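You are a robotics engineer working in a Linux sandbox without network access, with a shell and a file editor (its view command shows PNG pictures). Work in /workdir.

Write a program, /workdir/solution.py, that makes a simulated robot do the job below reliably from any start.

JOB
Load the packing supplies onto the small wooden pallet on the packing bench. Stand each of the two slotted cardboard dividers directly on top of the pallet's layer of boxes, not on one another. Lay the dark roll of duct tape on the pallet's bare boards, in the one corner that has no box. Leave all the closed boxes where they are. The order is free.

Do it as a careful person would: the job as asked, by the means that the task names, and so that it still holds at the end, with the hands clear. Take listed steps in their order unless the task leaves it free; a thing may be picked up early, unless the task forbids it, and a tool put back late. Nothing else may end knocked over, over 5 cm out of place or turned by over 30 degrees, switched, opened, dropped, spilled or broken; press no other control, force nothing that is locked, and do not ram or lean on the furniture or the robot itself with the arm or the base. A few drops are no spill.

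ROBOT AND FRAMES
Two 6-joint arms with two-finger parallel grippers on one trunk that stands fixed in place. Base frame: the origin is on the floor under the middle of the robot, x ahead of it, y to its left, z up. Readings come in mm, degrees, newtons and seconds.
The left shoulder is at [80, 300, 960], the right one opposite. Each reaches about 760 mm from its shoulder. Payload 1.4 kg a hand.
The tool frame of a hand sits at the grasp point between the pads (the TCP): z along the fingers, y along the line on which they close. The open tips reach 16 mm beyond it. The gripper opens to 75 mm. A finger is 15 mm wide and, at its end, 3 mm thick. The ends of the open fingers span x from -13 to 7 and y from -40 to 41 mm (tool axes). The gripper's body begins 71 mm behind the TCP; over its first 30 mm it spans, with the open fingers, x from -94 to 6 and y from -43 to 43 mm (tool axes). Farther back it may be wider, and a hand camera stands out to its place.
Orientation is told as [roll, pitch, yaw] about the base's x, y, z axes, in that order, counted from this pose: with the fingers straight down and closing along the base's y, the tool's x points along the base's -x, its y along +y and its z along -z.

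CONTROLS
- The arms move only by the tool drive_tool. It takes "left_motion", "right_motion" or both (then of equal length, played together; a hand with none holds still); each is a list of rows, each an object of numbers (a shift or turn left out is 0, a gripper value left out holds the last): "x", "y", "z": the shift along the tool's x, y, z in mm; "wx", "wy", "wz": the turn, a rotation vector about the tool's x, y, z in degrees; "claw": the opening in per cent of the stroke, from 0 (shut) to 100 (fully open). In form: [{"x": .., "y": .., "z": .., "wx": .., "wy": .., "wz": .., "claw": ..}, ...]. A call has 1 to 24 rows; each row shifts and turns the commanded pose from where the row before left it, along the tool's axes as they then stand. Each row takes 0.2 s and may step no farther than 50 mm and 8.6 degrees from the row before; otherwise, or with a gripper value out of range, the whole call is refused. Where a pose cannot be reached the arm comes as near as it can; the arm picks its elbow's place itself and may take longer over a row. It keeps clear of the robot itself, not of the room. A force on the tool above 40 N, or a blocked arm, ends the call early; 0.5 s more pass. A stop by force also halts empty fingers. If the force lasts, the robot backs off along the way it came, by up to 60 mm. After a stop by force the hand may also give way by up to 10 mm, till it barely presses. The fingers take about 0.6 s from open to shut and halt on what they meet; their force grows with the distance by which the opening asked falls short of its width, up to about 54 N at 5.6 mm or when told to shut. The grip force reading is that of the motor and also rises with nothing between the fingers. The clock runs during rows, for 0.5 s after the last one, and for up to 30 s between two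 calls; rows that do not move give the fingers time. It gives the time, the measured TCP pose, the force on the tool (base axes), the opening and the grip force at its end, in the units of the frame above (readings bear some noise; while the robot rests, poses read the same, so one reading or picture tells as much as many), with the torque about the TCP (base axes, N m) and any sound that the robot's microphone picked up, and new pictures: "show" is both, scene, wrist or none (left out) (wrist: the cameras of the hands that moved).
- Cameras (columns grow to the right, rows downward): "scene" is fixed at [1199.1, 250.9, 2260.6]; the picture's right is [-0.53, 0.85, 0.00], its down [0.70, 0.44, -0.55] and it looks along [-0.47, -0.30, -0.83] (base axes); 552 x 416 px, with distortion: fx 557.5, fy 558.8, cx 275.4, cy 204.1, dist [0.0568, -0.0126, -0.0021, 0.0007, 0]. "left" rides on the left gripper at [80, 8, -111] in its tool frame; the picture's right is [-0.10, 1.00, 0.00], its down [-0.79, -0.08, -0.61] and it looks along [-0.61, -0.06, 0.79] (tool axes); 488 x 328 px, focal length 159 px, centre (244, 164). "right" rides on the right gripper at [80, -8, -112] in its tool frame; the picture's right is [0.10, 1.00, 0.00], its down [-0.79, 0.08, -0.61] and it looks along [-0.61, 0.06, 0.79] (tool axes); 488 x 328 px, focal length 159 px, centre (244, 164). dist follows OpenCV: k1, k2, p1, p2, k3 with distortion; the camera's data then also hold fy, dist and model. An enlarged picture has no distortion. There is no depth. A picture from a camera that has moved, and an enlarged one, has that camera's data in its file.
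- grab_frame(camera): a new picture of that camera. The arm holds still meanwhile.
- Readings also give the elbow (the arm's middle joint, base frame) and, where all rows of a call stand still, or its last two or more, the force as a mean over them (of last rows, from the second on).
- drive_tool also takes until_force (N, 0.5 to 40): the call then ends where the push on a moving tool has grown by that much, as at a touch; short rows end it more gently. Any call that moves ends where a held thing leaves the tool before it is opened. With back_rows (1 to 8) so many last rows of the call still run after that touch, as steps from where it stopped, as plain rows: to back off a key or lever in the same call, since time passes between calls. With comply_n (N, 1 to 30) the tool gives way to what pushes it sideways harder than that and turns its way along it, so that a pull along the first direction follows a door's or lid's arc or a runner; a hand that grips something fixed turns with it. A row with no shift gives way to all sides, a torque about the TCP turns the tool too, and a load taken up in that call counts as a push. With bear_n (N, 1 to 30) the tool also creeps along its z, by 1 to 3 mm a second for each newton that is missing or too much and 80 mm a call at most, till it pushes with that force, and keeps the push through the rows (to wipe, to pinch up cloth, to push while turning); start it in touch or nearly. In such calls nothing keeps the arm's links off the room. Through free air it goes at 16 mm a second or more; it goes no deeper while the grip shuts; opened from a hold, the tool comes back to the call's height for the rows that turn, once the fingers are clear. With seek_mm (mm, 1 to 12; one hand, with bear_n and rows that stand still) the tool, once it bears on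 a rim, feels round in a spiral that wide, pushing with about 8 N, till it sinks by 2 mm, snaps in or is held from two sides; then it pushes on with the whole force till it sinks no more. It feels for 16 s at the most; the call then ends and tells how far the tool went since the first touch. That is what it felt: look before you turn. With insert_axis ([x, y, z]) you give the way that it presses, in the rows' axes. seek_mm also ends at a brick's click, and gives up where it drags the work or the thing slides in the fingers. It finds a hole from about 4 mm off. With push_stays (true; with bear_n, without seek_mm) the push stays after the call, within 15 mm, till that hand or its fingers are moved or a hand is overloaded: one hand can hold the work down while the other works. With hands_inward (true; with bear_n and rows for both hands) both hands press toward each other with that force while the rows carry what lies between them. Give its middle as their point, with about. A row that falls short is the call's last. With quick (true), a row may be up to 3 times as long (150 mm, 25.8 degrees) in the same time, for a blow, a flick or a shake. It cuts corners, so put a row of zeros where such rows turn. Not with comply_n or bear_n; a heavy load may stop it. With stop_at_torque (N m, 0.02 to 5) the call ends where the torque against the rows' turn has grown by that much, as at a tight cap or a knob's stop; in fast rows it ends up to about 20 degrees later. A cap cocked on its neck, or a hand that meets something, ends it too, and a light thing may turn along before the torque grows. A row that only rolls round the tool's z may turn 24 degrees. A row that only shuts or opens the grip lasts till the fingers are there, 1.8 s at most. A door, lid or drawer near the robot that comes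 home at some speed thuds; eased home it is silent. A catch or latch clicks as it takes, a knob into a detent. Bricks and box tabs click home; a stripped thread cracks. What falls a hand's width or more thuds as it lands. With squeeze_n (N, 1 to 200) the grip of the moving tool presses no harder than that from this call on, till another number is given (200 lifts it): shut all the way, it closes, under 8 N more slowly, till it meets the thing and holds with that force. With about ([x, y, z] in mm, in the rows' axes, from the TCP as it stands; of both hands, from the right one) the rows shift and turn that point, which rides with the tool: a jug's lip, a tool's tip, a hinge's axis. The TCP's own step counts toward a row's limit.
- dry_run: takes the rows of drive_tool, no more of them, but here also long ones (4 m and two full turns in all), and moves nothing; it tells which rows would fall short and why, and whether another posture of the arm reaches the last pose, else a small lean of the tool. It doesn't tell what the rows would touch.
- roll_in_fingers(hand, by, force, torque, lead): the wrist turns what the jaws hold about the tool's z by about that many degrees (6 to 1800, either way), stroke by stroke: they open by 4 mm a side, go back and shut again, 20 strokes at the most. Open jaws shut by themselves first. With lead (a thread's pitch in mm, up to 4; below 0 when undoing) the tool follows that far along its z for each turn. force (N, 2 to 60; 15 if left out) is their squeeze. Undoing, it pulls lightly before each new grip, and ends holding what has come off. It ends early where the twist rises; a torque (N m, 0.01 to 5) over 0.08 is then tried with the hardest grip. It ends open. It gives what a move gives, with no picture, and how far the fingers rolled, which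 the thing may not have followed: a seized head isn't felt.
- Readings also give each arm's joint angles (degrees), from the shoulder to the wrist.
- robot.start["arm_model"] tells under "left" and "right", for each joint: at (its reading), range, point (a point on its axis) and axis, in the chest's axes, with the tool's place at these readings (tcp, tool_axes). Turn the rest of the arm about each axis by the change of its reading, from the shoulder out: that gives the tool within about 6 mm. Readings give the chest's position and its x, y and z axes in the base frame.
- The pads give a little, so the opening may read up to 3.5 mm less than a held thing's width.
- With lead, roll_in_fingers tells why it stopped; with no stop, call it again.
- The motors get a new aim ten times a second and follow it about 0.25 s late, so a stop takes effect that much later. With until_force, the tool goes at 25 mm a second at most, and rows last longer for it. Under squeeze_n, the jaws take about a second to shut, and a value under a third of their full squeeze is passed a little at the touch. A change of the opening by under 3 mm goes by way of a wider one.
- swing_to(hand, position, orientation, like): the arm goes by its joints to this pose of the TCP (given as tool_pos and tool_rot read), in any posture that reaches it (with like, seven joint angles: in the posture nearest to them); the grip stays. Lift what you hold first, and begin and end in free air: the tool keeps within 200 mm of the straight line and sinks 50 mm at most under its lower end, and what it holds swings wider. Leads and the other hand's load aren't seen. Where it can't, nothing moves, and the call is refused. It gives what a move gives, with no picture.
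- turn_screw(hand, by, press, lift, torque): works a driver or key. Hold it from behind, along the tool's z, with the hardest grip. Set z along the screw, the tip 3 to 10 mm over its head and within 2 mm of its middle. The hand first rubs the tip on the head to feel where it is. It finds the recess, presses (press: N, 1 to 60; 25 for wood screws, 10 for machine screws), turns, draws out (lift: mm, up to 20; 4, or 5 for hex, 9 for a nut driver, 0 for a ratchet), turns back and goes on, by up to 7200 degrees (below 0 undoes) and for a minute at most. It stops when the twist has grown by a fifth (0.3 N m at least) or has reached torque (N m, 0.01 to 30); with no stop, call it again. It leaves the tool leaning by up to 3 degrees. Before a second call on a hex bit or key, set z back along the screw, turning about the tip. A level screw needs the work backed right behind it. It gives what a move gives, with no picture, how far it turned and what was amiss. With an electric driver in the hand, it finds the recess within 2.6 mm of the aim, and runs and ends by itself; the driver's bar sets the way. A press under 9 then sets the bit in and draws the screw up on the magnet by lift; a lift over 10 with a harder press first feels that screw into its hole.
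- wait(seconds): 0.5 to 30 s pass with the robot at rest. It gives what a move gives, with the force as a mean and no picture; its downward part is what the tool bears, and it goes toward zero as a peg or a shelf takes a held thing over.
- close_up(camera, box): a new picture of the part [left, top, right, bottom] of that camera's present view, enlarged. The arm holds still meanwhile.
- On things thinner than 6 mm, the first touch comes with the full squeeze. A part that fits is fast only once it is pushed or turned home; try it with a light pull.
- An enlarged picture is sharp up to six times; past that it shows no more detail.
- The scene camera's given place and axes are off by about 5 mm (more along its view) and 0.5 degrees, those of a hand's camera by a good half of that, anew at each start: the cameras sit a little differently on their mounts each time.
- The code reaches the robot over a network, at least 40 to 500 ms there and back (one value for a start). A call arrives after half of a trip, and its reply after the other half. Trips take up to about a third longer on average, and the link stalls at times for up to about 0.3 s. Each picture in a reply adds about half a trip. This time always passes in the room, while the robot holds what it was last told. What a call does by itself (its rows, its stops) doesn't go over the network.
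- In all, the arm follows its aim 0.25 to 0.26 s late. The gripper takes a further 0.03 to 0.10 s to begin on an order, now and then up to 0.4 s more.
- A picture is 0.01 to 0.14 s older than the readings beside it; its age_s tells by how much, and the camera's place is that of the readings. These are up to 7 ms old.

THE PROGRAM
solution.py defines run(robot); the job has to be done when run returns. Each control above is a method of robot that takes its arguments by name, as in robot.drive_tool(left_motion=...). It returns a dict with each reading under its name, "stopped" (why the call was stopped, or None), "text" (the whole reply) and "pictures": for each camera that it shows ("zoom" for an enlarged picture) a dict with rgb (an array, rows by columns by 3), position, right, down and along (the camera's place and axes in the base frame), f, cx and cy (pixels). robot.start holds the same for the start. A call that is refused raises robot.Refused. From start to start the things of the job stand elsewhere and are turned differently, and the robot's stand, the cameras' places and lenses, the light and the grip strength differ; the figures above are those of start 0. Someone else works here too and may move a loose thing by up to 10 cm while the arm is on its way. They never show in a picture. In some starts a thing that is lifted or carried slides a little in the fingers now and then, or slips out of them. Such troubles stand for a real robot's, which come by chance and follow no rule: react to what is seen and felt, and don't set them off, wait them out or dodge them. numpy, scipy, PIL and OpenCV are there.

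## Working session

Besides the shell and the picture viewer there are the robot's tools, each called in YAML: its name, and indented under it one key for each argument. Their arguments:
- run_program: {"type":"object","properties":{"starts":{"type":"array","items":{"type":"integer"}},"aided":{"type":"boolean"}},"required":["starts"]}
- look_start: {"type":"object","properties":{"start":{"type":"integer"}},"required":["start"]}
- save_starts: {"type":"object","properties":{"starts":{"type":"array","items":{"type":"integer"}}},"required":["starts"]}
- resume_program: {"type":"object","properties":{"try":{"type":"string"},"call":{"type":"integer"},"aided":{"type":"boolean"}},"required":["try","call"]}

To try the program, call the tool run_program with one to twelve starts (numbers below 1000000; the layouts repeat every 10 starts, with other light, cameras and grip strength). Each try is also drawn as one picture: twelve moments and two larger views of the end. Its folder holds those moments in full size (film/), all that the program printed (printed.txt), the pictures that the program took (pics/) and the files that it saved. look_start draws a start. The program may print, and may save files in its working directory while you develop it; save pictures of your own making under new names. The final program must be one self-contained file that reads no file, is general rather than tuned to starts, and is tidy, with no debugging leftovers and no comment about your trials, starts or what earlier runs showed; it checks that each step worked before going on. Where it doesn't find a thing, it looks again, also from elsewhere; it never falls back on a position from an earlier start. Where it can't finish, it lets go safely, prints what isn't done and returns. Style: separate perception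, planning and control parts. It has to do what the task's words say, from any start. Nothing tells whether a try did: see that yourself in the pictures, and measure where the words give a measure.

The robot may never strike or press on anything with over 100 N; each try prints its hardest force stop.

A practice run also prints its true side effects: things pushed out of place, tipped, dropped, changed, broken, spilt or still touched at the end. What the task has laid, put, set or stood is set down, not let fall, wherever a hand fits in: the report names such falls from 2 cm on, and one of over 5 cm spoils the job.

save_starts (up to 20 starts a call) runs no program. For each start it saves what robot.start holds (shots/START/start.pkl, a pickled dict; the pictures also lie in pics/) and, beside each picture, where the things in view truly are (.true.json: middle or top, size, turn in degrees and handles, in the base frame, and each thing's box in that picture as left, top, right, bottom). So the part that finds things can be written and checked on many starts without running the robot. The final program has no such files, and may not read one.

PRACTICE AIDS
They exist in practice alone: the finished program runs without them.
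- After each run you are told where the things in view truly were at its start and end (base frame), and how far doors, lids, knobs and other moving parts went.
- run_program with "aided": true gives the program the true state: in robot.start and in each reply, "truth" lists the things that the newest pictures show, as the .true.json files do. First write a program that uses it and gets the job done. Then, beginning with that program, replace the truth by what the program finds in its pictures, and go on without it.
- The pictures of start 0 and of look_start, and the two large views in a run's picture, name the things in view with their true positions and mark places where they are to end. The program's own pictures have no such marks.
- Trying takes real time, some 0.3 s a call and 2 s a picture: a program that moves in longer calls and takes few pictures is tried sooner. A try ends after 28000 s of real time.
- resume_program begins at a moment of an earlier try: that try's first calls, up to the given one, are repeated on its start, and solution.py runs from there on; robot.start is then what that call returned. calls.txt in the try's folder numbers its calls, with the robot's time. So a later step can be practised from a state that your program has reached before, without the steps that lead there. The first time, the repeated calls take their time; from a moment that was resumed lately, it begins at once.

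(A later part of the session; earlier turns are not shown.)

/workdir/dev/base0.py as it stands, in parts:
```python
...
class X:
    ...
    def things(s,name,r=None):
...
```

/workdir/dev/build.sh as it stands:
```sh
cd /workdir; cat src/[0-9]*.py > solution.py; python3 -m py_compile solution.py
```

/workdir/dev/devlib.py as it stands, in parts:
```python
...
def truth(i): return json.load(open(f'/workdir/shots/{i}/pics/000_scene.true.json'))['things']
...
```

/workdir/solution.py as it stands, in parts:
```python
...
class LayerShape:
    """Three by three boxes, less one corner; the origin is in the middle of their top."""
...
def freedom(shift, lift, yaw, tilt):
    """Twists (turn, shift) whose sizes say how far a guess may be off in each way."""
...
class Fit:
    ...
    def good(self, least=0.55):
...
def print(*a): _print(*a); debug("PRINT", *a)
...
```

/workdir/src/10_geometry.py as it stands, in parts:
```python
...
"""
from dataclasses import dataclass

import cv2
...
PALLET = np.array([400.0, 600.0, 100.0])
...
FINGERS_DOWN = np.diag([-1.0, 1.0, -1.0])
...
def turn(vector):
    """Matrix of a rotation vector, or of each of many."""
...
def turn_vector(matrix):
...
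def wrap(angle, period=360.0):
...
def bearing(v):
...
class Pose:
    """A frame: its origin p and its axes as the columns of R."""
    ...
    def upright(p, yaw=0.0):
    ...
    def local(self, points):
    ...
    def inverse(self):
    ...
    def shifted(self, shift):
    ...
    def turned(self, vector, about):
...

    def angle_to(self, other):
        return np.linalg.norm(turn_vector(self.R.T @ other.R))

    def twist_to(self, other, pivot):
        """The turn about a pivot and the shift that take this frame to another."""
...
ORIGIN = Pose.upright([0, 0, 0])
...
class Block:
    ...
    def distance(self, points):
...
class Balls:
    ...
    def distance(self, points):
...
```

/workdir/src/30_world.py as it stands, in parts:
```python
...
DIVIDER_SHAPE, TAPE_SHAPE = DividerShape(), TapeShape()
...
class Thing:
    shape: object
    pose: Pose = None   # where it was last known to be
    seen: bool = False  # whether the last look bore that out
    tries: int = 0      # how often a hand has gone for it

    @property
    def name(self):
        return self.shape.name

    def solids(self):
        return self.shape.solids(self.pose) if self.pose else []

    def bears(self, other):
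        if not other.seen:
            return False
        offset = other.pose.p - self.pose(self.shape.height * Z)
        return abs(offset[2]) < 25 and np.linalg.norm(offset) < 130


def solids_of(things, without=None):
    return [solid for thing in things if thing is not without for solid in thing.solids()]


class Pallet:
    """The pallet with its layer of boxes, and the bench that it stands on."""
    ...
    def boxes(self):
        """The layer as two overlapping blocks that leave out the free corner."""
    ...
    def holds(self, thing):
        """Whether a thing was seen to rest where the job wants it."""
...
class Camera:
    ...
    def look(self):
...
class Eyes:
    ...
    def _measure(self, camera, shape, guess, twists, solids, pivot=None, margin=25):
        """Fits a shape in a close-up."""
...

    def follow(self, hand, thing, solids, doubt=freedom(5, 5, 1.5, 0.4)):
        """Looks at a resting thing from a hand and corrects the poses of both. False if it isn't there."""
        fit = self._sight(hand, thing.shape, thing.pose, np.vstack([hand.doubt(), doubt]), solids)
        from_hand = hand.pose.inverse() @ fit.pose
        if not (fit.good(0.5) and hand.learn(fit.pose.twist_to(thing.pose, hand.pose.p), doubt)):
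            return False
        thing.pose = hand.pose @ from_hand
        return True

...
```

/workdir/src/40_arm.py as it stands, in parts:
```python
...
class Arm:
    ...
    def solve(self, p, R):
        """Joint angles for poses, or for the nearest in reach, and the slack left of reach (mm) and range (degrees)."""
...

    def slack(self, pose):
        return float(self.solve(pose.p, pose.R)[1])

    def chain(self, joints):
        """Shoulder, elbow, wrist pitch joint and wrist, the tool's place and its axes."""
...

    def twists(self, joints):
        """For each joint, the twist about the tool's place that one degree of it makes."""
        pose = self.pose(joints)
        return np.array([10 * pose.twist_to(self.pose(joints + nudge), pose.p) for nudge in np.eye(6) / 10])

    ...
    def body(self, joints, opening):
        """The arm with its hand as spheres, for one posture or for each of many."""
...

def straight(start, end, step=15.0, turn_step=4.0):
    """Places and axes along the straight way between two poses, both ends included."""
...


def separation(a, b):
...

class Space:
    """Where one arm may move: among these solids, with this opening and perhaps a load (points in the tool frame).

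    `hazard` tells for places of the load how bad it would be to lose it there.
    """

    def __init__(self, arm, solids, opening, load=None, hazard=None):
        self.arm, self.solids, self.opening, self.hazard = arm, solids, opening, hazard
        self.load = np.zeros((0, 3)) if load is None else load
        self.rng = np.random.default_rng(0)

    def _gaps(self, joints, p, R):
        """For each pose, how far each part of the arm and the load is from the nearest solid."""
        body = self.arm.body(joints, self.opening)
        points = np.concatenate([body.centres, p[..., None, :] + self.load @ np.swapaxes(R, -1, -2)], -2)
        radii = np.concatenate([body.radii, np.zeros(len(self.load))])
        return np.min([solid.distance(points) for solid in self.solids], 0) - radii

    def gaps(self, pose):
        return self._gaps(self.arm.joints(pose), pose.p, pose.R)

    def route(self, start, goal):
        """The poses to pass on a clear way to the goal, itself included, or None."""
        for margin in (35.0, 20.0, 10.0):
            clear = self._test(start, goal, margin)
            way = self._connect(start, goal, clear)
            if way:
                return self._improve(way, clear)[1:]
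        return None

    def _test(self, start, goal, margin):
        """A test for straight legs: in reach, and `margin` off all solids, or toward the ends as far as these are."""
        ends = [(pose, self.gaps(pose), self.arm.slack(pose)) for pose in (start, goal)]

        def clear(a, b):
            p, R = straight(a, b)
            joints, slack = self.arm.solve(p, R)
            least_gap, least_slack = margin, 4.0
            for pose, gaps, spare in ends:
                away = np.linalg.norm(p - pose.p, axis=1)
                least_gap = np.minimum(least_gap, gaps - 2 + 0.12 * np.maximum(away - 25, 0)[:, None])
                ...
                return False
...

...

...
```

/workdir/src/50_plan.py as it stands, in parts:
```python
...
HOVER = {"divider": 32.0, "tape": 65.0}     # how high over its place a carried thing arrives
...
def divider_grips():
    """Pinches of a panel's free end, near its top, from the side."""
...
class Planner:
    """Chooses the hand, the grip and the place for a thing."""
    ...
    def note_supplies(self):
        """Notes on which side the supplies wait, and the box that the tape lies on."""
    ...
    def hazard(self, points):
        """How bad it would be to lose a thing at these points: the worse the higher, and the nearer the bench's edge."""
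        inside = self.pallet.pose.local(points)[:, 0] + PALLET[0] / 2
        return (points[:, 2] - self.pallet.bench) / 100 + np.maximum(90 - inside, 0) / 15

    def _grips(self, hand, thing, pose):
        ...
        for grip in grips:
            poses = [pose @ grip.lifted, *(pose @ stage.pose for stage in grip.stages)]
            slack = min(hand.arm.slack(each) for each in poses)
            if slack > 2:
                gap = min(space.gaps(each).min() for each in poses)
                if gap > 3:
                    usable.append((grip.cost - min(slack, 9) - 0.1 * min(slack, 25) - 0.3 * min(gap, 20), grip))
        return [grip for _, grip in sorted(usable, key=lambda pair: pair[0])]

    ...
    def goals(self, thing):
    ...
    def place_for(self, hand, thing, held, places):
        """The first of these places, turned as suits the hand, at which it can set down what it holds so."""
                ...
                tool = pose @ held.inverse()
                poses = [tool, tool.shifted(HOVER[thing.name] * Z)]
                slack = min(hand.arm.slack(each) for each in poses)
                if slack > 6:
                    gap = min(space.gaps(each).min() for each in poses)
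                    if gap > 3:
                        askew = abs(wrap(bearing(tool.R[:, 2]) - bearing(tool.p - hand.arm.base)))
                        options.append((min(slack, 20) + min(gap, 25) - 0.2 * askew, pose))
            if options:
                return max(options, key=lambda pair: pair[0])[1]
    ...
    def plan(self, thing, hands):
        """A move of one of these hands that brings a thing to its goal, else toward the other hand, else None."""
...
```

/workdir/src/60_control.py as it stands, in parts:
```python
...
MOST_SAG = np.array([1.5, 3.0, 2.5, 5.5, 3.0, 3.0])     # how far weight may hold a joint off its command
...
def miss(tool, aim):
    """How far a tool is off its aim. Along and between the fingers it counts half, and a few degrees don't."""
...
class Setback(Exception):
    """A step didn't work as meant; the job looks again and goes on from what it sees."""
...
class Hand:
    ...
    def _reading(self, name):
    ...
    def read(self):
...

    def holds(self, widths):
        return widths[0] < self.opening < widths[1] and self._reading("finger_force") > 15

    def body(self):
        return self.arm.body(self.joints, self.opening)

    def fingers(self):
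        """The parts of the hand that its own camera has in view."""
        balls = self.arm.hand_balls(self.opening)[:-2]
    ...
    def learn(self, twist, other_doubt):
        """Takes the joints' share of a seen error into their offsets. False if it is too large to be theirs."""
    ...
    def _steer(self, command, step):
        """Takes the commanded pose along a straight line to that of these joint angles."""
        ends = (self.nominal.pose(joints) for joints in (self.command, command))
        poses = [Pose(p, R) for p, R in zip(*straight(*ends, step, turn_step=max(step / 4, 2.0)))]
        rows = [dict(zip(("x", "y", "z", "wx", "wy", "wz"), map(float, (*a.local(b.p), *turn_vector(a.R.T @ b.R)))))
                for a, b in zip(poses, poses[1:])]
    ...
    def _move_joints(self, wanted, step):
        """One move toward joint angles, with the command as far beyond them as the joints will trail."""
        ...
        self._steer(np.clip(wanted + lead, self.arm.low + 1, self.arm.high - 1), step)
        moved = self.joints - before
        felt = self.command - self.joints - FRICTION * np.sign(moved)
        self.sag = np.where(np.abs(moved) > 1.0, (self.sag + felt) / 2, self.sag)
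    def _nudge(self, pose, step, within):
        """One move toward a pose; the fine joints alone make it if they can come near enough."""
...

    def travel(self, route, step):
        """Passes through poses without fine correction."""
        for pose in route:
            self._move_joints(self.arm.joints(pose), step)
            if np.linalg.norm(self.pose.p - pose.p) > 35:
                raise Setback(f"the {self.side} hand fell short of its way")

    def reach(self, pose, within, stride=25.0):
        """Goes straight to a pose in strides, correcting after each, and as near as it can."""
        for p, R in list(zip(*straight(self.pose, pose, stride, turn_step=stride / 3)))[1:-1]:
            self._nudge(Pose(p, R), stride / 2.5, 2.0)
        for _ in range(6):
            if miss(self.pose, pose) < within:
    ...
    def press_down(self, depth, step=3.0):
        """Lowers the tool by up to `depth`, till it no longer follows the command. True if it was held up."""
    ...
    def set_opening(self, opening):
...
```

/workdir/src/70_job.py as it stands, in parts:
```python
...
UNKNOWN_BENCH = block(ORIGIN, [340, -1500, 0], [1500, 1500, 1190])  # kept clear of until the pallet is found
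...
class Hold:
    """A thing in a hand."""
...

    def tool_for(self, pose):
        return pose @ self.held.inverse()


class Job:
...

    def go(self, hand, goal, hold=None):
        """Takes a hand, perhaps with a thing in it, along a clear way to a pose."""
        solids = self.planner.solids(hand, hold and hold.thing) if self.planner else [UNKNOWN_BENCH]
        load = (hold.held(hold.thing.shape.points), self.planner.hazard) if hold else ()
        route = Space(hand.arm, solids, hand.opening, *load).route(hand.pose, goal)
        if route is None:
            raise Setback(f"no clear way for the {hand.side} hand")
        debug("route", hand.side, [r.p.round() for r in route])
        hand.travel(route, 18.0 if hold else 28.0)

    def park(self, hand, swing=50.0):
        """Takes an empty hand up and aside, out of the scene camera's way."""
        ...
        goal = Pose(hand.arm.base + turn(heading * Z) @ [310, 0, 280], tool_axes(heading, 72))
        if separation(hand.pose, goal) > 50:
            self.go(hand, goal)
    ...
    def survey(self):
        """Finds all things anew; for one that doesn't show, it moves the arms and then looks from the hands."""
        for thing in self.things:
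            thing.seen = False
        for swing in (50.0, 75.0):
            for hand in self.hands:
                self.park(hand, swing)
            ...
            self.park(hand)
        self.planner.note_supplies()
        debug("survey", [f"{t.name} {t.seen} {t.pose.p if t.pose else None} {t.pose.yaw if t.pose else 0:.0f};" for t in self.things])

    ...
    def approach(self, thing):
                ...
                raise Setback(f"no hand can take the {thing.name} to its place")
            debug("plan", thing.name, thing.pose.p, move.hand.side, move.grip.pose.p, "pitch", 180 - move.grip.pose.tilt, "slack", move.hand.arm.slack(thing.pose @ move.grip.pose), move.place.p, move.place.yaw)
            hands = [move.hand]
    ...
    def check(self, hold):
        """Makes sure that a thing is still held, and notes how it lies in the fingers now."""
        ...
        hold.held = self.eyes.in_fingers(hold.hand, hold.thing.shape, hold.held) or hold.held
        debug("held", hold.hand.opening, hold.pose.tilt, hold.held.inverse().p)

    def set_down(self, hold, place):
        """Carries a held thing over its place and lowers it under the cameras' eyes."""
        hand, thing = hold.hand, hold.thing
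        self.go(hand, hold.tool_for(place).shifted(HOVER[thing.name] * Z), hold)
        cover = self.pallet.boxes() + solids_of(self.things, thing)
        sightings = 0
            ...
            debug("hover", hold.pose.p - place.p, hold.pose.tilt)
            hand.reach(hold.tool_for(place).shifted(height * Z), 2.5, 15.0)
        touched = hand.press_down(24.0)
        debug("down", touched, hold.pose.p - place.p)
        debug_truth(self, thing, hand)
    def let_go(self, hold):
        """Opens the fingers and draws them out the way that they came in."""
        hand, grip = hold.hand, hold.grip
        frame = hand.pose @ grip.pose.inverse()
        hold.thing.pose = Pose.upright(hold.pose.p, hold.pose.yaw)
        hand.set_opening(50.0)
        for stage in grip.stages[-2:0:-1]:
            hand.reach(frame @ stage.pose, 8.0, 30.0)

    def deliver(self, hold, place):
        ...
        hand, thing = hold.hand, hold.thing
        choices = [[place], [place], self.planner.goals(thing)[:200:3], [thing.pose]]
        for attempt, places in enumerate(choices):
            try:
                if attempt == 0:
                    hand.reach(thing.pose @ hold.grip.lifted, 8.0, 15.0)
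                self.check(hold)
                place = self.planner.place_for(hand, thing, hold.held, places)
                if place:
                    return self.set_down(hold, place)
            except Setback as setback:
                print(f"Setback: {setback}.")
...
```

```bash
cd /workdir && cp solution.py old/solution_012.py && python3 - <<'EOF'
def sub(f,a,b,n=1):
    s=open(f).read(); assert a in s,(f,a); open(f,'w').write(s.replace(a,b,n))
G='src/10_geometry.py'; A='src/40_arm.py'; P='src/50_plan.py'; J='src/70_job.py'; W='src/30_world.py'; C='src/60_control.py'
sub(G,"from dataclasses import dataclass\n","import heapq\nfrom dataclasses import dataclass\n")

# ---- arm and paths
sub(A,'''    def twists(self, joints):''','''    def sweep(self, start, end, step, turn_step):
        """Postures from one to another, evenly spaced so that the tool's steps are no larger than these."""
        _, p, R = self.chain(np.linspace(start, end, 9))
        shifts, turns = np.diff(p, axis=0), turn_vector(R[1:] @ np.swapaxes(R[:-1], 1, 2))
        longest = np.linalg.norm([shifts / step, turns / turn_step], axis=-1).max()
        return np.linspace(start, end, int(8 * longest) + 2)

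    def twists(self, joints):''')
s=open(A).read()
s=s[:s.index("def straight(")]+'''class Space:
    """Where one arm may move: among these solids, with this opening and perhaps a load (points in the tool frame).

    A way is a list of postures; on each leg between two of them all joints turn evenly.
    `hazard` tells for places of the load how bad it would be to lose it there.
    """

    def __init__(self, arm, solids, opening, load=None, hazard=None):
        self.arm, self.solids, self.opening, self.hazard = arm, solids, opening, hazard
        self.load = np.zeros((0, 3)) if load is None else load
        self.rng = np.random.default_rng(0)

    def gaps(self, joints):
        """For one posture or each of many, how far each part of the arm and the load is from the nearest solid."""
        body, (_, p, R) = self.arm.body(joints, self.opening), self.arm.chain(joints)
        points = np.concatenate([body.centres, p[..., None, :] + self.load @ np.swapaxes(R, -1, -2)], -2)
        radii = np.concatenate([body.radii, np.zeros(len(self.load))])
        return np.min([solid.distance(points) for solid in self.solids], 0) - radii

    def room(self, poses):
        """The least slack and the least gap of the arm at these poses; no gap if one is out of reach."""
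        joints, slack = self.arm.solve(np.array([pose.p for pose in poses]), np.array([pose.R for pose in poses]))
        return slack.min(), self.gaps(joints).min() if slack.min() > 0 else 0.0

    def passable(self, way):
        return self._clear(way, self._test(way[0], way[-1], 15.0))

    def route(self, start, goal):
        """A clear way from one posture to another, or None."""
        for margin in (35.0, 20.0, 10.0):
            free = self._test(start, goal, margin)
            way = [start, goal] if self._clear([start, goal], free) else self._connect(start, goal, free)
            if way:
                return self._improve(way, free)
        return None

    def _test(self, start, goal, margin):
        """A test for postures: `margin` off all solids, or toward the way's ends as far off as these are."""
        ends = [(self.arm.pose(joints).p, self.gaps(joints)) for joints in (start, goal)]

        def free(joints):
            p, least = self.arm.chain(joints)[1], margin
            for place, gaps in ends:
                away = np.linalg.norm(p - place, axis=1)
                least = np.minimum(least, gaps - 2 + 0.12 * np.maximum(away - 25, 0)[:, None])
            return (self.gaps(joints) >= least).all(1)
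        return free

    def _clear(self, way, free):
        return all(free(self.arm.sweep(a, b, 15.0, 4.0)).all() for a, b in zip(way, way[1:]))

    def _cost(self, start, end):
        """How long and how hazardous a leg is, or each of many."""
        _, p, R = self.arm.chain(np.linspace(start, end, 5))
        length = np.linalg.norm(np.diff(p, axis=0), axis=-1).sum(0) + np.linalg.norm(end - start, axis=-1)
        hazard = self.hazard(p + R @ self.load.mean(0)).mean(0) if self.hazard else 0.0
        return (40 + length) * (1 + hazard)

    def _near(self, joints, scale, rise=0.0):
        """Random postures near these, as far as they are well in reach; a load stays as level as it is."""
        _, p, R = self.arm.chain(joints)
        spread = scale * self.rng.normal([0, 0, rise, 0, 0], [80, 70, 70, 12, 12], (len(joints), 5))
        R = turn(spread[:, 3:4] * Z) @ R @ turn(spread[:, 4:] * Y * (len(self.load) == 0))
        joints, slack = self.arm.solve(p + spread[:, :3], R)
        return joints[slack > 6]

    def _connect(self, start, goal, free):
        """A cheap way by random stops (A*, testing each leg only when it comes up), or None."""
        shares = np.clip(self.rng.uniform(-0.4, 1.4, (1500, 1)), 0, 1)
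        stops = self._near(start + shares * (goal - start), self.rng.uniform(0.3, 1.3, (1500, 1)), rise=50.0)
        stops = np.vstack([start, goal, stops[free(stops)][:200]])
        to_goal, queue, reached = self._cost(stops, goal), [(0.0, 0.0, [0])], set()
        while queue:
            _, cost, way = heapq.heappop(queue)
            if way[-1] in reached or not self._clear(stops[way[-2:]], free):
                continue
            if way[-1] == 1:
                return list(stops[way])
            reached.add(way[-1])
            costs = cost + self._cost(stops[way[-1]], stops)
            for k in {1, *np.argsort(costs)[:30]} - reached:
                heapq.heappush(queue, (costs[k] + to_goal[k] * (k != 1), costs[k], way + [k]))
        return None

    def _improve(self, way, free):
        """Drops the stops that a way can do without, and shifts the others while that makes it cheaper."""
        for scale in (0.5, 0.3, 0.3, 0.15, 0.15):
            for k in range(len(way) - 2, 0, -1):
                before, after = way[k - 1], way[k + 1]
                stops = np.vstack([way[k], self._near(np.tile(way[k], (40, 1)), scale)])
                costs = self._cost(before, stops) + self._cost(stops, after)
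                if self._cost(before, after) < costs[0] and self._clear([before, after], free):
                    del way[k]
                    continue
                better = [stops[i] for i in np.argsort(costs) if costs[i] < costs[0]]
                way[k] = next((stop for stop in better if self._clear([before, stop, after], free)), way[k])
        return way


'''
s=s.replace('''    def slack(self, pose):
        return float(self.solve(pose.p, pose.R)[1])

''','')
open(A,'w').write(s)

# ---- planner
sub(P,"inside = self.pallet.pose.local(points)[:, 0] + PALLET[0] / 2\n        return (points[:, 2] -","inside = self.pallet.pose.local(points)[..., 0] + PALLET[0] / 2\n        return (points[..., 2] -")
sub(P,'''            poses = [pose @ grip.lifted, *(pose @ stage.pose for stage in grip.stages)]
            slack = min(hand.arm.slack(each) for each in poses)
            if slack > 2:
                gap = min(space.gaps(each).min() for each in poses)
                if gap > 3:
                    usable.append((grip.cost - min(slack, 9) - 0.1 * min(slack, 25) - 0.3 * min(gap, 20), grip))
''','''            slack, gap = space.room([pose @ grip.lifted, *(pose @ stage.pose for stage in grip.stages)])
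            if slack > 2 and gap > 3:
                usable.append((grip.cost - min(slack, 9) - 0.1 * min(slack, 25) - 0.3 * min(gap, 20), grip))
''')
sub(P,'''                poses = [tool, tool.shifted(HOVER[thing.name] * Z)]
                slack = min(hand.arm.slack(each) for each in poses)
                if slack > 6:
                    gap = min(space.gaps(each).min() for each in poses)
                    if gap > 3:
                        askew = abs(wrap(bearing(tool.R[:, 2]) - bearing(tool.p - hand.arm.base)))
                        options.append((min(slack, 20) + min(gap, 25) - 0.2 * askew, pose))
''','''                slack, gap = space.room([tool, tool.shifted(HOVER[thing.name] * Z)])
                if slack > 6 and gap > 3:
                    askew = abs(wrap(bearing(tool.R[:, 2]) - bearing(tool.p - hand.arm.base)))
                    options.append((min(slack, 20) + min(gap, 25) - 0.2 * askew, pose))
''')

# ---- control
sub(C,'''    def holds(self, widths):
        return widths[0] < self.opening < widths[1] and self._reading("finger_force") > 15
''','''    def holds(self, widths):
        """Whether the fingers squeeze something this wide; if they have gone slack, they are shut again first."""
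        for _ in range(3):
            if self._reading("finger_force") > 25:
                break
            self.set_opening(0)
        return widths[0] < self.opening < widths[1]
''')
sub(C,'''        """Takes the commanded pose along a straight line to that of these joint angles."""
        ends = (self.nominal.pose(joints) for joints in (self.command, command))
        poses = [Pose(p, R) for p, R in zip(*straight(*ends, step, turn_step=max(step / 4, 2.0)))]
''','''        """Takes the command evenly to these joint angles, by rows of up to `step` mm."""
        poses = [self.nominal.pose(joints) for joints in self.nominal.sweep(self.command, command, step, 1.5 + step / 5)]
''')
sub(C,'''        moved = self.joints - before
''','''        if (np.abs(self.command - self.joints) > MOST_SAG + 3).any():
            self.command = self.joints + self.sag  # the robot has given up a command that it couldn't follow
            raise Setback(f"the {self.side} hand fell short of its way")
        moved = self.joints - before
''')
sub(C,'''    def travel(self, route, step):
        """Passes through poses without fine correction."""
        for pose in route:
            self._move_joints(self.arm.joints(pose), step)
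            if np.linalg.norm(self.pose.p - pose.p) > 35:
                raise Setback(f"the {self.side} hand fell short of its way")

    def reach(self, pose, within, stride=25.0):
        """Goes straight to a pose in strides, correcting after each, and as near as it can."""
        for p, R in list(zip(*straight(self.pose, pose, stride, turn_step=stride / 3)))[1:-1]:
            self._nudge(Pose(p, R), stride / 2.5, 2.0)
''','''    def travel(self, way):
        """Passes through postures without fine correction."""
        for joints in way[1:]:
            self._move_joints(joints, 27.0)

    def reach(self, pose, within, stride=25.0):
        """Goes straight to a pose in strides, correcting after each, and as near as it can."""
        start = self.pose
        twist = start.twist_to(pose, start.p)
        count = int(max(np.linalg.norm(twist[3:]), 3 * np.linalg.norm(twist[:3])) / stride) + 1
        for share in np.arange(1, count) / count:
            self._nudge(start.turned(share * twist[:3], start.p).shifted(share * twist[3:]), stride / 2.5, 2.0)
''')

# ---- perception
sub(W,'''        from_hand = hand.pose.inverse() @ fit.pose
        if not (fit.good(0.5) and hand.learn(fit.pose.twist_to(thing.pose, hand.pose.p), doubt)):
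            return False
''','''        if not fit.good(0.5) or (fit.pose.distance_to(thing.pose) > 18 and not self._still_there(thing, solids)):
            return False
        from_hand = hand.pose.inverse() @ fit.pose
        if not hand.learn(fit.pose.twist_to(thing.pose, hand.pose.p), doubt):
            return False
''')
sub(W,'''    def follow(self, hand, thing''','''    def _still_there(self, thing, solids):
        self.scene.look()
        fit = self._measure(self.scene, thing.shape, thing.pose, freedom(5, 4, 2, 1), solids)
        return fit.good() and fit.pose.distance_to(thing.pose) < 15

    def follow(self, hand, thing''')
sub(G,'''    def angle_to(self, other):''','''    def distance_to(self, other):
        return np.linalg.norm(other.p - self.p)

    def angle_to(self, other):''')

# ---- job
sub(J,'''    def tool_for(self, pose):
        return pose @ self.held.inverse()
''','''    @property
    def settled(self):
        """Its pose in the tool frame once it rests.

        The hand levels a thing that has swung down in the fingers, but not by pointing upward, which would put
        its camera on the boxes. The thing swings back by the rest as it lands.
        """
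        tool = self.held.inverse()
        rest = max(min(self.grip.pose.tilt, 92) - tool.tilt, 0)
        return (tool @ Pose(np.zeros(3), turn(-rest * Y))).inverse()

    def over(self, place, height):
        """The tool pose that holds the thing's lowest point so high over a place."""
        tool = place @ self.settled.inverse()
        lowest = (tool @ self.held)(self.thing.shape.points)[:, 2].min()
        return tool.shifted((place.p[2] + height - lowest) * Z)
''')
sub(J,'''    def go(self, hand, goal, hold=None):
        """Takes a hand, perhaps with a thing in it, along a clear way to a pose."""
        solids = self.planner.solids(hand, hold and hold.thing) if self.planner else [UNKNOWN_BENCH]
        load = (hold.held(hold.thing.shape.points), self.planner.hazard) if hold else ()
        route = Space(hand.arm, solids, hand.opening, *load).route(hand.pose, goal)
        if route is None:
            raise Setback(f"no clear way for the {hand.side} hand")
        debug("route", hand.side, [r.p.round() for r in route])
        hand.travel(route, 18.0 if hold else 28.0)
''','''    def space(self, hand, hold=None):
        solids = self.planner.solids(hand, hold and hold.thing) if self.planner else [UNKNOWN_BENCH]
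        load = (hold.held(hold.thing.shape.points), self.planner.hazard) if hold else ()
        return Space(hand.arm, solids, hand.opening, *load)

    def go(self, hand, goal, hold=None, planned=None):
        """Takes a hand, perhaps with a thing in it, to a pose: by the stops of a planned way if that is still clear."""
        space, start, end = self.space(hand, hold), hand.joints, hand.arm.joints(goal)
        way = planned and [start, *planned[1:-1], end]
        if not (way and space.passable(way)):
            debug("new way", bool(planned))
            way = space.route(start, end)
        if way is None:
            raise Setback(f"no clear way for the {hand.side} hand")
        debug("route", hand.side, [hand.arm.pose(r).p.round() for r in way[1:]])
        hand.travel(way)
''')
sub(J,"if separation(hand.pose, goal) > 50:","if miss(hand.pose, goal) > 30:")
sub(J,'''"slack", move.hand.arm.slack(thing.pose @ move.grip.pose), ''','')
sub(J,'''    def set_down(self, hold, place):
        """Carries a held thing over its place and lowers it under the cameras' eyes."""
        hand, thing = hold.hand, hold.thing
        self.go(hand, hold.tool_for(place).shifted(HOVER[thing.name] * Z), hold)
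''','''    def set_down(self, hold, place, planned):
        """Carries a held thing over its place and lowers it under the cameras' eyes."""
        hand, thing = hold.hand, hold.thing
        self.go(hand, hold.over(place, HOVER[thing.name]), hold, planned)
''')
sub(J,'''            hand.reach(hold.tool_for(place).shifted(height * Z), 2.5, 15.0)
        touched = hand.press_down(24.0)
''','''            hand.reach(hold.over(place, height), 2.5, 15.0)
        touched = hand.press_down(hand.pose.p[2] - (place @ hold.settled.inverse()).p[2] + 16)
''')
sub(J,'''        hand, grip = hold.hand, hold.grip
        frame = hand.pose @ grip.pose.inverse()
        hold.thing.pose = Pose.upright(hold.pose.p, hold.pose.yaw)
        hand.set_opening(50.0)
        for stage in grip.stages[-2:0:-1]:
            hand.reach(frame @ stage.pose, 8.0, 30.0)
''','''        hand, grip, start = hold.hand, hold.grip, hold.hand.pose
        rest = start @ hold.settled
        hold.thing.pose = Pose.upright(rest.p, rest.yaw)
        hand.set_opening(50.0)
        for stage in grip.stages[-2:0:-1]:
            hand.reach(start.shifted(hold.thing.pose.R @ (stage.pose.p - grip.pose.p)), 8.0, 30.0)
''')
sub(J,'''        choices = [[place], [place], self.planner.goals(thing)[:200:3], [thing.pose]]
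        for attempt, places in enumerate(choices):
            try:
                if attempt == 0:
                    hand.reach(thing.pose @ hold.grip.lifted, 8.0, 15.0)
                self.check(hold)
                place = self.planner.place_for(hand, thing, hold.held, places)
                if place:
                    return self.set_down(hold, place)
''','''        lifted = thing.pose @ hold.grip.lifted
        ends = (hand.arm.joints(pose) for pose in (lifted, hold.over(place, HOVER[thing.name])))
        planned = self.space(hand, hold).route(*ends)
        choices = [[place], [place], self.planner.goals(thing)[:200:3], [thing.pose]]
        for attempt, places in enumerate(choices):
            try:
                if attempt == 0:
                    hand.reach(lifted, 8.0, 15.0)
                self.check(hold)
                place = self.planner.place_for(hand, thing, hold.settled, places)
                if place:
                    return self.set_down(hold, place, planned if attempt == 0 else None)
''')
sub(J,'''        self.planner.note_supplies()
        debug("survey"''','''        for thing in self.things:
            thing.pose = thing.pose if thing.seen else None
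        self.planner.note_supplies()
        debug("survey"''')
sub(J,'''debug("held", hold.hand.opening, hold.pose.tilt, hold.held.inverse().p)''','''debug("held", hold.hand.opening, hold.pose.tilt, hold.held.inverse().p, "pitch", 180 - hold.held.inverse().tilt, 180 - hold.settled.inverse().tilt)''')
EOF
cat > dev/t5.py <<'EOF'
exec(open('/workdir/dev/devlib.py').read())
debug=lambda *a:None
class FR:
    def __init__(s,i): s.start=start(i)
def setpose(h,P):
    h.link.readings[h.side+'_tool_pos']=P.p; h.link.readings[h.side+'_tool_rot']=Rotation.from_matrix(P.R@FINGERS_DOWN).as_euler('xyz',degrees=True)
def setup(i):
    T=truth(i); job=Job(FR(i))
    for h in job.hands: h.travel=lambda way,h=h: setpose(h,h.arm.pose(way[-1]))
    for h in job.hands: job.park(h)
    pal=np.array([o for o in T if o['name']=='pallet stack'][0]['top'])
    job.pallet=Pallet(LayerShape((-1,1)),Pose.upright(pal)); job.planner=Planner(job.hands,job.pallet,job.things)
    d=pal+[-90,480,-60]; tp=np.array([o for o in T if 'tape' in o['name']][0]['centre'])-[0,0,24]
    for t,p in zip(job.things,(d,d-[0,0,150],tp)): t.pose,t.seen=Pose.upright(p),True
    job.planner.note_supplies()
    return job
def show(h,way,held=ORIGIN):
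    if way is None: return 'NO WAY'
    q=np.vstack([h.arm.sweep(a,b,15,4) for a,b in zip(way,way[1:])]); P=[h.arm.pose(k)@held for k in q]
    return f"{[(h.arm.pose(k)@held).p.round().astype(int).tolist() for k in way[1:-1]]} n{len(q)}"+(f" tilt {max(p.tilt for p in P):.0f} minx {min(p.p[0] for p in P):.0f} maxz {max(p.p[2] for p in P):.0f}" if held is not ORIGIN else '')
def trial(job,t,tag):
    t0=time.time(); m=job.planner.plan(t,job.hands)
    if m is None: print(tag,t.name,'NONE',t.pose.p); return None
    h=m.hand; tool=t.pose@m.grip.pose; pl=m.place@m.grip.pose; J=h.arm.joints; t1=time.time()
    r1=job.space(h).route(h.joints,J(t.pose@m.grip.stages[0].pose)); t2=time.time()
    hold=Hold(h,t,m.grip,m.grip.pose.inverse()); h.link.readings[h.side+'_opening']=2
    r2=job.space(h,hold).route(J(t.pose@m.grip.lifted),J(hold.over(m.place,HOVER[t.name]))); t3=time.time()
    h.link.readings[h.side+'_opening']=50; old=t.pose; t.pose=m.place
    r3=job.space(h).route(J(m.place@m.grip.stages[1].pose),h.joints)
    print(tag,t.name,old.p,h.side,m.grip.pose.p,'pitch',round(180-tool.tilt),'slack',round(float(h.arm.solve(tool.p,tool.R)[1])),'->',job.pallet.pose.local(m.place.p),round(bearing(pl.R[:,2])),'\n    ',show(h,r1),'|',show(h,r2,hold.held),'|',show(h,r3),np.diff([t0,t1,t2,t3,time.time()]))
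    return m
if __name__=='__main__':
  for i in map(int,sys.argv[1:]):
    job=setup(i)
    for t in job.things: trial(job,t,i)
EOF
sh dev/build.sh && python3 dev/t5.py 0 1 4 5
python3 - <<'EOF'
exec(open('/workdir/dev/t5.py').read().split("if __name__")[0])
g=[g for g in divider_grips() if abs(180-g.pose.tilt-95)<.1][0]
held=(g.pose@Pose(np.zeros(3),turn(14*Y))).inverse()
for held in (held,(g.pose@Pose(np.zeros(3),turn(-14*Y))).inverse()):
    h=Hold(None,Thing(DIVIDER_SHAPE),g,held); print(180-held.inverse().tilt,180-h.settled.inverse().tilt,h.over(ORIGIN,0).p)
EOF
```

```text
0 divider [ 520.  180. 1010.] right [-40. -41. 118.] pitch 85 slack 29 -> [   0. -140.    0.] 0 
     [[348, -239, 1226]] n56 | [[508, 128, 1104], [580, -130, 1117]] n52 tilt 1 minx 508 maxz 1117 | [] n20 [0.4 0.4 1.4 0. ]
0 divider [520. 180. 860.] right [-40. -41. 118.] pitch 75 slack 33 -> [ 60. 140.   0.] 0 
     [[328, -357, 1190]] n61 | NO WAY | [[452, -313, 1205]] n36 [0.6 0.3 4.1 0.2]
0 tape [730. 151. 970.] left [-12.8 -42.9  45.9] pitch 68 slack 19 -> [-134.  198. -110.] -51 
     [[347, 482, 1256]] n49 | [[593, 73, 1104], [494, -29, 1132], [469, -70, 1068]] n39 tilt 0 minx 469 maxz 1132 | [[390, 261, 1149]] n57 [0.1 0.3 1.2 0.5]
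1 divider [ 520.  230. 1010.] right [-40. -41. 118.] pitch 95 slack 22 -> [   0. -140.    0.] 0 
     [[347, -229, 1255]] n60 | [[511, 130, 1104]] n54 tilt 2 minx 511 maxz 1116 | [[412, -476, 1209]] n22 [0.4 0.6 1.  0.2]
1 divider [520. 230. 860.] right [-40. -41. 118.] pitch 75 slack 20 -> [ 60. 130.   0.] 0 
     [[324, -339, 1189]] n67 | [[502, 135, 1050], [508, 96, 1098]] n39 tilt 1 minx 502 maxz 1102 | [[452, -274, 1204]] n39 [0.6 0.4 2.  0.2]
1 tape [729. 265. 970.] left [ -6.2 -44.5  44.8] pitch 64 slack 21 -> [-134.  198. -110.] -46 
     [[341, 483, 1229]] n42 | [[464, 125, 1017], [458, 50, 1018]] n37 tilt 0 minx 458 maxz 1031 | [[384, 194, 1120]] n53 [0.1 0.2 1.4 0.2]
4 divider [ 470.  180. 1010.] right [-40. -41. 118.] pitch 80 slack 26 -> [   0. -140.    0.] 0 
     [[325, -213, 1237]] n57 | [[458, 53, 1117], [554, -266, 1115]] n53 tilt 4 minx 458 maxz 1117 | [] n17 [0.4 0.9 1.7 0. ]
4 divider [470. 180. 860.] right [-40. -41. 118.] pitch 75 slack 28 -> [ 60. 140.   0.] 0 
     [[323, -361, 1192]] n61 | [[467, 70, 1080]] n37 tilt 1 minx 467 maxz 1102 | [[432, -284, 1195]] n34 [0.6 0.5 4.1 0.2]
4 tape [684. 214. 970.] left [-12.6 -43.8  44.8] pitch 56 slack 28 -> [-134.  198. -110.] -51 
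     [[317, 474, 1256]] n43 | [[420, 86, 1028], [406, 2, 1017]] n39 tilt 1 minx 406 maxz 1032 | [[365, -34, 1225]] n67 [0.1 0.4 1.4 1. ]
5 divider [ 570.  180. 1010.] right [-40. -41. 118.] pitch 95 slack 33 -> [   0. -140.    0.] 0 
     [[367, -301, 1231]] n57 | [[575, 117, 1119]] n51 tilt 1 minx 570 maxz 1119 | [] n25 [0.4 0.3 1.3 0. ]
5 divider [570. 180. 860.] right [-52. -41. 118.] pitch 80 slack 34 -> [ 60. 140.   0.] 0 
     [[338, -381, 1178]] n63 | NO WAY | [[476, -332, 1213]] n40 [0.6 0.2 4.1 0.2]
5 tape [776. 200. 970.] left [ -7.3 -44.3  50.5] pitch 80 slack 18 -> [-134.  198. -110.] -46 
     [[336, 490, 1253]] n48 | [[528, 94, 1001], [505, 5, 1006]] n38 tilt 0 minx 505 maxz 1025 | [[443, 69, 1134]] n60 [0.1 0.3 1.3 0.3]
81.0 81.0 [-40. -41. 118.]
109.0 123.0 [-40.  -41.  124.7]
```

```bash
cd /workdir && sed -i 's/turn(-rest \* Y)/turn(rest * Y)/' src/70_job.py && cat > dev/t10.py <<'EOF'
exec(open('/workdir/dev/t5.py').read().split("if __name__")[0])
job=setup(int(sys.argv[1])); job.things[0].pose=job.pallet.pose@Pose.upright([0,-140,0]); t=job.things[1]
m=job.planner.plan(t,job.hands); h=m.hand; J=h.arm.joints
hold=Hold(h,t,m.grip,m.grip.pose.inverse()); h.link.readings[h.side+'_opening']=2
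sp=job.space(h,hold); a,b=t.pose@m.grip.lifted,hold.over(m.place,32)
for P in (a,b):
    g=sp.gaps(J(P)); print(J(P),'arm',g[:10],'hand',g[10:34].min(),'load',g[34:].min())
free=sp._test(J(a),J(b),35)
for dz in range(0,260,20):
    P=a.shifted([0,0,dz]); q,s=h.arm.solve(P.p,P.R); g=sp.gaps(q); print(dz,q,round(float(s)),free(q[None]),g[:10].min().round(),g[10:34].min().round(),g[34:].min().round())
shares = np.clip(sp.rng.uniform(-0.4, 1.4, (1500, 1)), 0, 1)
stops = sp._near(J(a) + shares * (J(b) - J(a)), sp.rng.uniform(0.3, 1.3, (1500, 1)), rise=50.0)
f=free(stops); print(len(stops),f.sum()); 
P=np.array([(h.arm.pose(q)@hold.held).p for q in stops[f][:200]])
print(np.histogram2d(P[:,2],P[:,1],[np.arange(850,1300,50),np.arange(-300,400,50)])[0][::-1].astype(int))
EOF
python3 dev/t10.py 0
```

```text
[ 58.3  42.7  67.6   6.7 145.3  22.8] arm [ 66.8 105.6 144.4 146.6 142.3 147.8 165.7 191.5 182.7 175. ] hand 81.24330703099442 load 28.0
[ 13.2  28.7  43.1  33.6 102.8   3.5] arm [ 74.3 120.6 168.3 203.7 200.  181.7 173.6 176.6 190.3 197.4] hand 84.89554398292512 load 32.0
0 [ 58.3  42.7  67.6   6.7 145.3  22.8] 33 [ True] 67.0 81.0 28.0
20 [ 58.3  42.3  63.8  10.9 145.3  22.8] 33 [ True] 67.0 101.0 48.0
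40 [ 58.3  42.3  59.3  15.5 145.3  22.8] 33 [ True] 67.0 121.0 49.0
60 [ 58.3  42.8  53.8  20.4 145.3  22.8] 29 [ True] 67.0 139.0 49.0
80 [ 58.3  44.1  47.   25.9 145.3  22.8] 20 [ True] 66.0 147.0 49.0
100 [ 58.3  46.5  37.9  32.6 145.3  22.8] 9 [ True] 64.0 152.0 52.0
120 [ 58.3  51.6  23.7  41.7 145.3  22.8] -1 [ True] 61.0 157.0 62.0
140 [ 58.3  49.8  23.7  43.5 145.3  22.8] -13 [ True] 62.0 157.0 64.0
160 [ 58.3  48.   23.7  45.3 145.3  22.8] -24 [ True] 63.0 158.0 60.0
180 [ 58.3  46.4  23.7  46.9 145.3  22.8] -37 [ True] 64.0 161.0 57.0
200 [ 58.3  44.8  23.7  48.5 145.3  22.8] -50 [ True] 65.0 164.0 56.0
220 [ 58.3  43.3  23.7  50.  145.3  22.8] -63 [ True] 66.0 168.0 56.0
240 [ 58.3  41.8  23.7  51.5 145.3  22.8] -76 [ True] 67.0 172.0 58.0
736 165
[[ 0  0  0  0  0  0  0  0  0  0  0  0  0]
 [ 0  0  4  5  2  1  0  0  0  0  0  0  0]
 [ 0  3 11 12 10  0  0  1  0  0  0  0  0]
 [ 0  0  0  0  0  0  0  0  1  1  0  0  0]
 [ 0  0  0  0  0  0  0  2  4  4  0  0  0]
 [ 0  0  0  0  0  0  0  0  1 17  8  1  0]
 [ 0  0  0  0  0  0  0  1  1 44 15  3  0]
 [ 0  0  0  0  0  0  0  0  0  8  5  0  0]]
```

```bash
cd /workdir && python3 - <<'EOF'
def sub(f,a,b,n=1):
    s=open(f).read(); assert a in s,(f,a); open(f,'w').write(s.replace(a,b,n))
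A='src/40_arm.py'
sub(A,'''        shares = np.clip(self.rng.uniform(-0.4, 1.4, (1500, 1)), 0, 1)
        stops = self._near(start + shares * (goal - start), self.rng.uniform(0.3, 1.3, (1500, 1)), rise=50.0)
        stops = np.vstack([start, goal, stops[free(stops)][:200]])
''','''        shares, scales = self.rng.uniform([-0.2, 0.3], [1.2, 1.3], (4000, 2)).T[..., None]
        stops = self._near(start + np.clip(shares, 0, 1) * (goal - start), scales, rise=80.0)
        stops = stops[free(stops)]
        spaced = np.sort(np.unique(self.arm.chain(stops)[1] // 45, axis=0, return_index=True)[1])
        stops = np.vstack([start, goal, stops[spaced[:300]]])
''')
EOF
sh dev/build.sh && python3 dev/t5.py 0 1 2 3 4 5 6 7 8 9 | cut -c1-250
```

```text
0 divider [ 520.  180. 1010.] right [-40. -41. 118.] pitch 85 slack 29 -> [   0. -140.    0.] 0 
     [[338, -305, 1226]] n56 | [[517, 76, 1101], [544, -39, 1128]] n51 tilt 3 minx 517 maxz 1128 | [] n20 [0.4 0.6 2.  0. ]
0 divider [520. 180. 860.] right [-40. -41. 118.] pitch 75 slack 33 -> [ 60. 140.   0.] 0 
     [[343, -293, 1183]] n59 | [[500, 161, 966], [505, 71, 1094], [548, 14, 1118]] n42 tilt 2 minx 500 maxz 1118 | [[485, -277, 1207]] n38 [0.7 0.4 1.6 0.4]
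0 tape [730. 151. 970.] left [-12.8 -42.9  45.9] pitch 68 slack 19 -> [-134.  198. -110.] -51 
     [[333, 479, 1250]] n48 | [[575, 70, 1105], [467, -41, 1107]] n36 tilt 0 minx 467 maxz 1107 | [[370, 156, 1166]] n56 [0.1 0.4 1.4 0.7]
1 divider [ 520.  230. 1010.] right [-40. -41. 118.] pitch 95 slack 22 -> [   0. -140.    0.] 0 
     [[351, -270, 1249]] n60 | [[535, 173, 1105]] n54 tilt 2 minx 520 maxz 1114 | [[435, -461, 1208]] n22 [0.3 0.4 1.5 0.3]
1 divider [520. 230. 860.] right [-40. -41. 118.] pitch 75 slack 20 -> [ 60. 130.   0.] 0 
     [[329, -338, 1209]] n67 | [[510, 215, 952], [472, 136, 1096], [538, 44, 1117]] n43 tilt 3 minx 472 maxz 1117 | [[466, -263, 1220]] n39 [0.6 0.5 1.2 0.3]
1 tape [729. 265. 970.] left [ -6.2 -44.5  44.8] pitch 64 slack 21 -> [-134.  198. -110.] -46 
     [[427, 420, 1202]] n41 | [[573, 108, 1116], [465, -42, 1100]] n40 tilt 0 minx 465 maxz 1116 | [[407, 167, 1114]] n53 [0.1 0.2 1.7 0.3]
2 divider [ 520.  230. 1010.] right [-40. -41. 118.] pitch 95 slack 22 -> [   0. -140.    0.] 0 
     [[351, -270, 1249]] n60 | [[535, 173, 1105]] n54 tilt 2 minx 520 maxz 1114 | [[434, -461, 1208]] n22 [0.3 0.4 1.6 0.4]
2 divider [520. 230. 860.] right [-40. -41. 118.] pitch 80 slack 28 -> [ 60. 140.   0.] 0 
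     [[345, -308, 1183]] n65 | [[495, 174, 1037], [494, 116, 1106], [556, 45, 1114]] n42 tilt 2 minx 494 maxz 1114 | [[445, -267, 1202]] n40 [0.6 0.3 1.5 0.4]
2 tape [743. 231. 970.] left [ -7.7 -44.1  45.9] pitch 68 slack 19 -> [-134.  198. -110.] -44 
     [[401, 441, 1203]] n43 | [[508, 147, 991], [450, 75, 1017]] n41 tilt 0 minx 450 maxz 1026 | [[392, 167, 1114]] n53 [0.1 0.3 1.6 0.3]
3 divider [ 520.  230. 1010.] right [-40. -41. 118.] pitch 95 slack 22 -> [   0. -140.    0.] 0 
     [[352, -264, 1240]] n59 | [[535, 173, 1105]] n54 tilt 2 minx 520 maxz 1114 | [[434, -461, 1208]] n22 [0.3 0.4 1.5 0.4]
3 divider [520. 230. 860.] right [-40. -41. 118.] pitch 80 slack 28 -> [ 60. 140.   0.] 0 
     [[345, -308, 1183]] n65 | [[510, 225, 932], [492, 121, 1095], [544, 53, 1117]] n43 tilt 1 minx 492 maxz 1117 | [[445, -267, 1202]] n40 [0.6 0.3 1.5 0.4]
3 tape [732. 255. 970.] left [ -6.5 -44.3  45.3] pitch 66 slack 24 -> [-134.  198. -110.] -47 
     [[430, 408, 1189]] n42 | [[540, 119, 1113], [465, 17, 1098]] n39 tilt 0 minx 465 maxz 1113 | [[407, 167, 1114]] n53 [0.1 0.2 1.7 0.4]
4 divider [ 470.  180. 1010.] right [-40. -41. 118.] pitch 80 slack 26 -> [   0. -140.    0.] 0 
     [[329, -254, 1222]] n58 | [[457, 114, 1082], [448, 85, 1105], [498, -79, 1121]] n54 tilt 4 minx 448 maxz 1121 | [] n17 [0.4 0.5 1.8 0. ]
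4 divider [470. 180. 860.] right [-40. -41. 118.] pitch 75 slack 28 -> [ 60. 140.   0.] 0 
     [[341, -286, 1177]] n60 | [[453, 165, 959], [441, 76, 1099], [515, -15, 1123]] n42 tilt 3 minx 441 maxz 1123 | [[426, -291, 1210]] n34 [0.6 0.4 2.1 0.4]
4 tape [684. 214. 970.] left [-12.6 -43.8  44.8] pitch 56 slack 28 -> [-134.  198. -110.] -51 
     [[342, 448, 1245]] n43 | [[527, 62, 1108], [463, -12, 1112], [417, -65, 1092]] n40 tilt 0 minx 417 maxz 1112 | [[361, 153, 1243]] n58 [0.1 0.3 1.5 0.8]
5 divider [ 570.  180. 1010.] right [-40. -41. 118.] pitch 95 slack 33 -> [   0. -140.    0.] 0 
     [[358, -309, 1234]] n56 | [[574, 83, 1097], [601, -8, 1116]] n50 tilt 1 minx 570 maxz 1116 | [] n25 [0.4 0.4 1.5 0. ]
5 divider [570. 180. 860.] right [-52. -41. 118.] pitch 80 slack 34 -> [ 60. 140.   0.] 0 
     [[329, -362, 1189]] n61 | [[555, 134, 1017], [566, 71, 1099], [611, 28, 1117]] n42 tilt 1 minx 555 maxz 1117 | [[489, -321, 1213]] n39 [0.6 0.4 1.4 0.4]
5 tape [776. 200. 970.] left [ -7.3 -44.3  50.5] pitch 80 slack 18 -> [-134.  198. -110.] -46 
     [[341, 488, 1252]] n49 | [[552, 87, 1027], [505, 30, 1052]] n39 tilt 0 minx 505 maxz 1052 | [[440, 173, 1142]] n58 [0.1 0.4 1.6 0.5]
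6 divider [ 520.  230. 1010.] right [-40. -41. 118.] pitch 95 slack 22 -> [   0. -140.    0.] 0 
     [[351, -270, 1249]] n60 | [[535, 173, 1105]] n54 tilt 2 minx 520 maxz 1114 | [[435, -461, 1208]] n22 [0.3 0.4 1.5 0.4]
6 divider [520. 230. 860.] right [-40. -41. 118.] pitch 80 slack 28 -> [ 60. 140.   0.] 0 
     [[345, -308, 1183]] n65 | [[509, 224, 930], [491, 126, 1095], [554, 55, 1116]] n42 tilt 2 minx 491 maxz 1116 | [[445, -267, 1202]] n40 [0.6 0.3 1.3 0.4]
6 tape [722. 276. 970.] left [ -5.9 -44.6  44.3] pitch 62 slack 21 -> [-134.  198. -110.] -45 
     [[426, 420, 1202]] n41 | [[570, 103, 1113], [465, -42, 1100]] n41 tilt 0 minx 465 maxz 1113 | [[406, 167, 1115]] n53 [0.1 0.2 1.5 0.4]
7 divider [ 520.  230. 1010.] right [-40. -41. 118.] pitch 95 slack 22 -> [   0. -140.    0.] 0 
     [[351, -270, 1249]] n60 | [[535, 173, 1105]] n54 tilt 2 minx 520 maxz 1114 | [[435, -461, 1208]] n22 [0.3 0.3 1.6 0.3]
7 divider [520. 230. 860.] right [-40. -41. 118.] pitch 80 slack 28 -> [ 60. 140.   0.] 0 
     [[345, -308, 1183]] n65 | [[509, 224, 930], [491, 126, 1095], [554, 55, 1116]] n42 tilt 2 minx 491 maxz 1116 | [[445, -267, 1202]] n40 [0.6 0.4 1.4 0.4]
7 tape [716. 182. 970.] left [-11.7 -43.3  44.8] pitch 64 slack 24 -> [-134.  198. -110.] -43 
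     [[423, 418, 1202]] n45 | [[608, 132, 1093], [540, 77, 1123], [509, 6, 1116], [468, -22, 1087]] n38 tilt 0 minx 468 maxz 1123 | [[408, 165, 1114]] n53 [0.1 0.2 1.4 0.4]
8 divider [ 470.  180. 1010.] right [-40. -41. 118.] pitch 80 slack 26 -> [   0. -140.    0.] 0 
     [[329, -254, 1222]] n58 | [[457, 114, 1082], [448, 85, 1105], [498, -79, 1121]] n54 tilt 4 minx 448 maxz 1121 | [] n17 [0.4 0.5 1.7 0. ]
8 divider [470. 180. 860.] right [-40. -41. 118.] pitch 75 slack 28 -> [ 60. 140.   0.] 0 
     [[341, -286, 1177]] n60 | [[445, 153, 993], [451, 71, 1103], [516, 3, 1116]] n42 tilt 4 minx 445 maxz 1116 | [[426, -291, 1210]] n34 [0.6 0.4 2.2 0.5]
8 tape [682. 201. 970.] left [-13.6 -43.5  44.8] pitch 56 slack 28 -> [-134.  198. -110.] -52 
     [[346, 463, 1248]] n43 | [[462, 108, 1025], [405, 30, 1052]] n38 tilt 1 minx 405 maxz 1052 | [[353, 217, 1247]] n58 [0.1 0.3 1.5 0.8]
9 divider [ 520.  230. 1010.] right [-40. -41. 118.] pitch 95 slack 22 -> [   0. -140.    0.] 0 
     [[351, -270, 1249]] n60 | [[535, 173, 1105]] n54 tilt 2 minx 520 maxz 1114 | [[434, -461, 1208]] n22 [0.3 0.3 1.6 0.3]
9 divider [520. 230. 860.] right [-40. -41. 118.] pitch 80 slack 28 -> [ 60. 140.   0.] 0 
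     [[345, -308, 1183]] n65 | [[510, 225, 932], [492, 121, 1095], [544, 53, 1117]] n43 tilt 1 minx 492 maxz 1117 | [[445, -267, 1202]] n40 [0.6 0.3 1.6 0.3]
9 tape [727. 205. 970.] left [ -9.8 -43.7  45.3] pitch 66 slack 24 -> [-134.  198. -110.] -46 
     [[397, 436, 1206]] n44 | [[573, 116, 1107], [511, 22, 1115], [472, -34, 1088]] n37 tilt 0 minx 472 maxz 1115 | [[407, 166, 1114]] n53 [0.1 0.3 1.5 0.3]
```

```bash
cd /workdir && sed -i 's|return (points\[..., 2\] - self.pallet.bench) / 100 + |return ((points[..., 2] - self.pallet.bench) / 100) ** 2 + |' src/50_plan.py && sh dev/build.sh && python3 dev/t5.py 0 1 3 4 7 | grep -A1 tape | cut -c1-250
```

```text
0 tape [730. 151. 970.] left [-12.8 -42.9  45.9] pitch 68 slack 19 -> [-134.  198. -110.] -51 
     [[333, 479, 1250]] n48 | [[517, 97, 990], [463, 56, 998], [461, -7, 1004]] n39 tilt 0 minx 461 maxz 1025 | [[370, 156, 1166]] n56 [0.1 0.4 1.3 0.6]
--
1 tape [729. 265. 970.] left [ -6.2 -44.5  44.8] pitch 64 slack 21 -> [-134.  198. -110.] -46 
     [[427, 420, 1202]] n41 | [[504, 158, 989], [452, 73, 1000]] n39 tilt 0 minx 452 maxz 1025 | [[407, 167, 1114]] n53 [0.1 0.2 1.3 0.3]
--
3 tape [732. 255. 970.] left [ -6.5 -44.3  45.3] pitch 66 slack 24 -> [-134.  198. -110.] -47 
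     [[430, 408, 1189]] n42 | [[536, 190, 992], [453, 80, 995]] n41 tilt 0 minx 453 maxz 1025 | [[407, 167, 1114]] n53 [0.1 0.3 1.3 0.4]
--
4 tape [684. 214. 970.] left [-12.6 -43.8  44.8] pitch 56 slack 28 -> [-134.  198. -110.] -51 
     [[342, 448, 1245]] n43 | [[452, 112, 995], [402, 24, 996]] n39 tilt 0 minx 402 maxz 1025 | [[361, 153, 1243]] n58 [0.1 0.3 1.3 0.9]
--
7 tape [716. 182. 970.] left [-11.7 -43.3  44.8] pitch 64 slack 24 -> [-134.  198. -110.] -43 
     [[423, 418, 1202]] n45 | [[527, 149, 994], [469, 101, 1006], [460, 53, 1011]] n37 tilt 0 minx 460 maxz 1025 | [[408, 165, 1114]] n53 [0.1 0.3 1.2 0.3]
```

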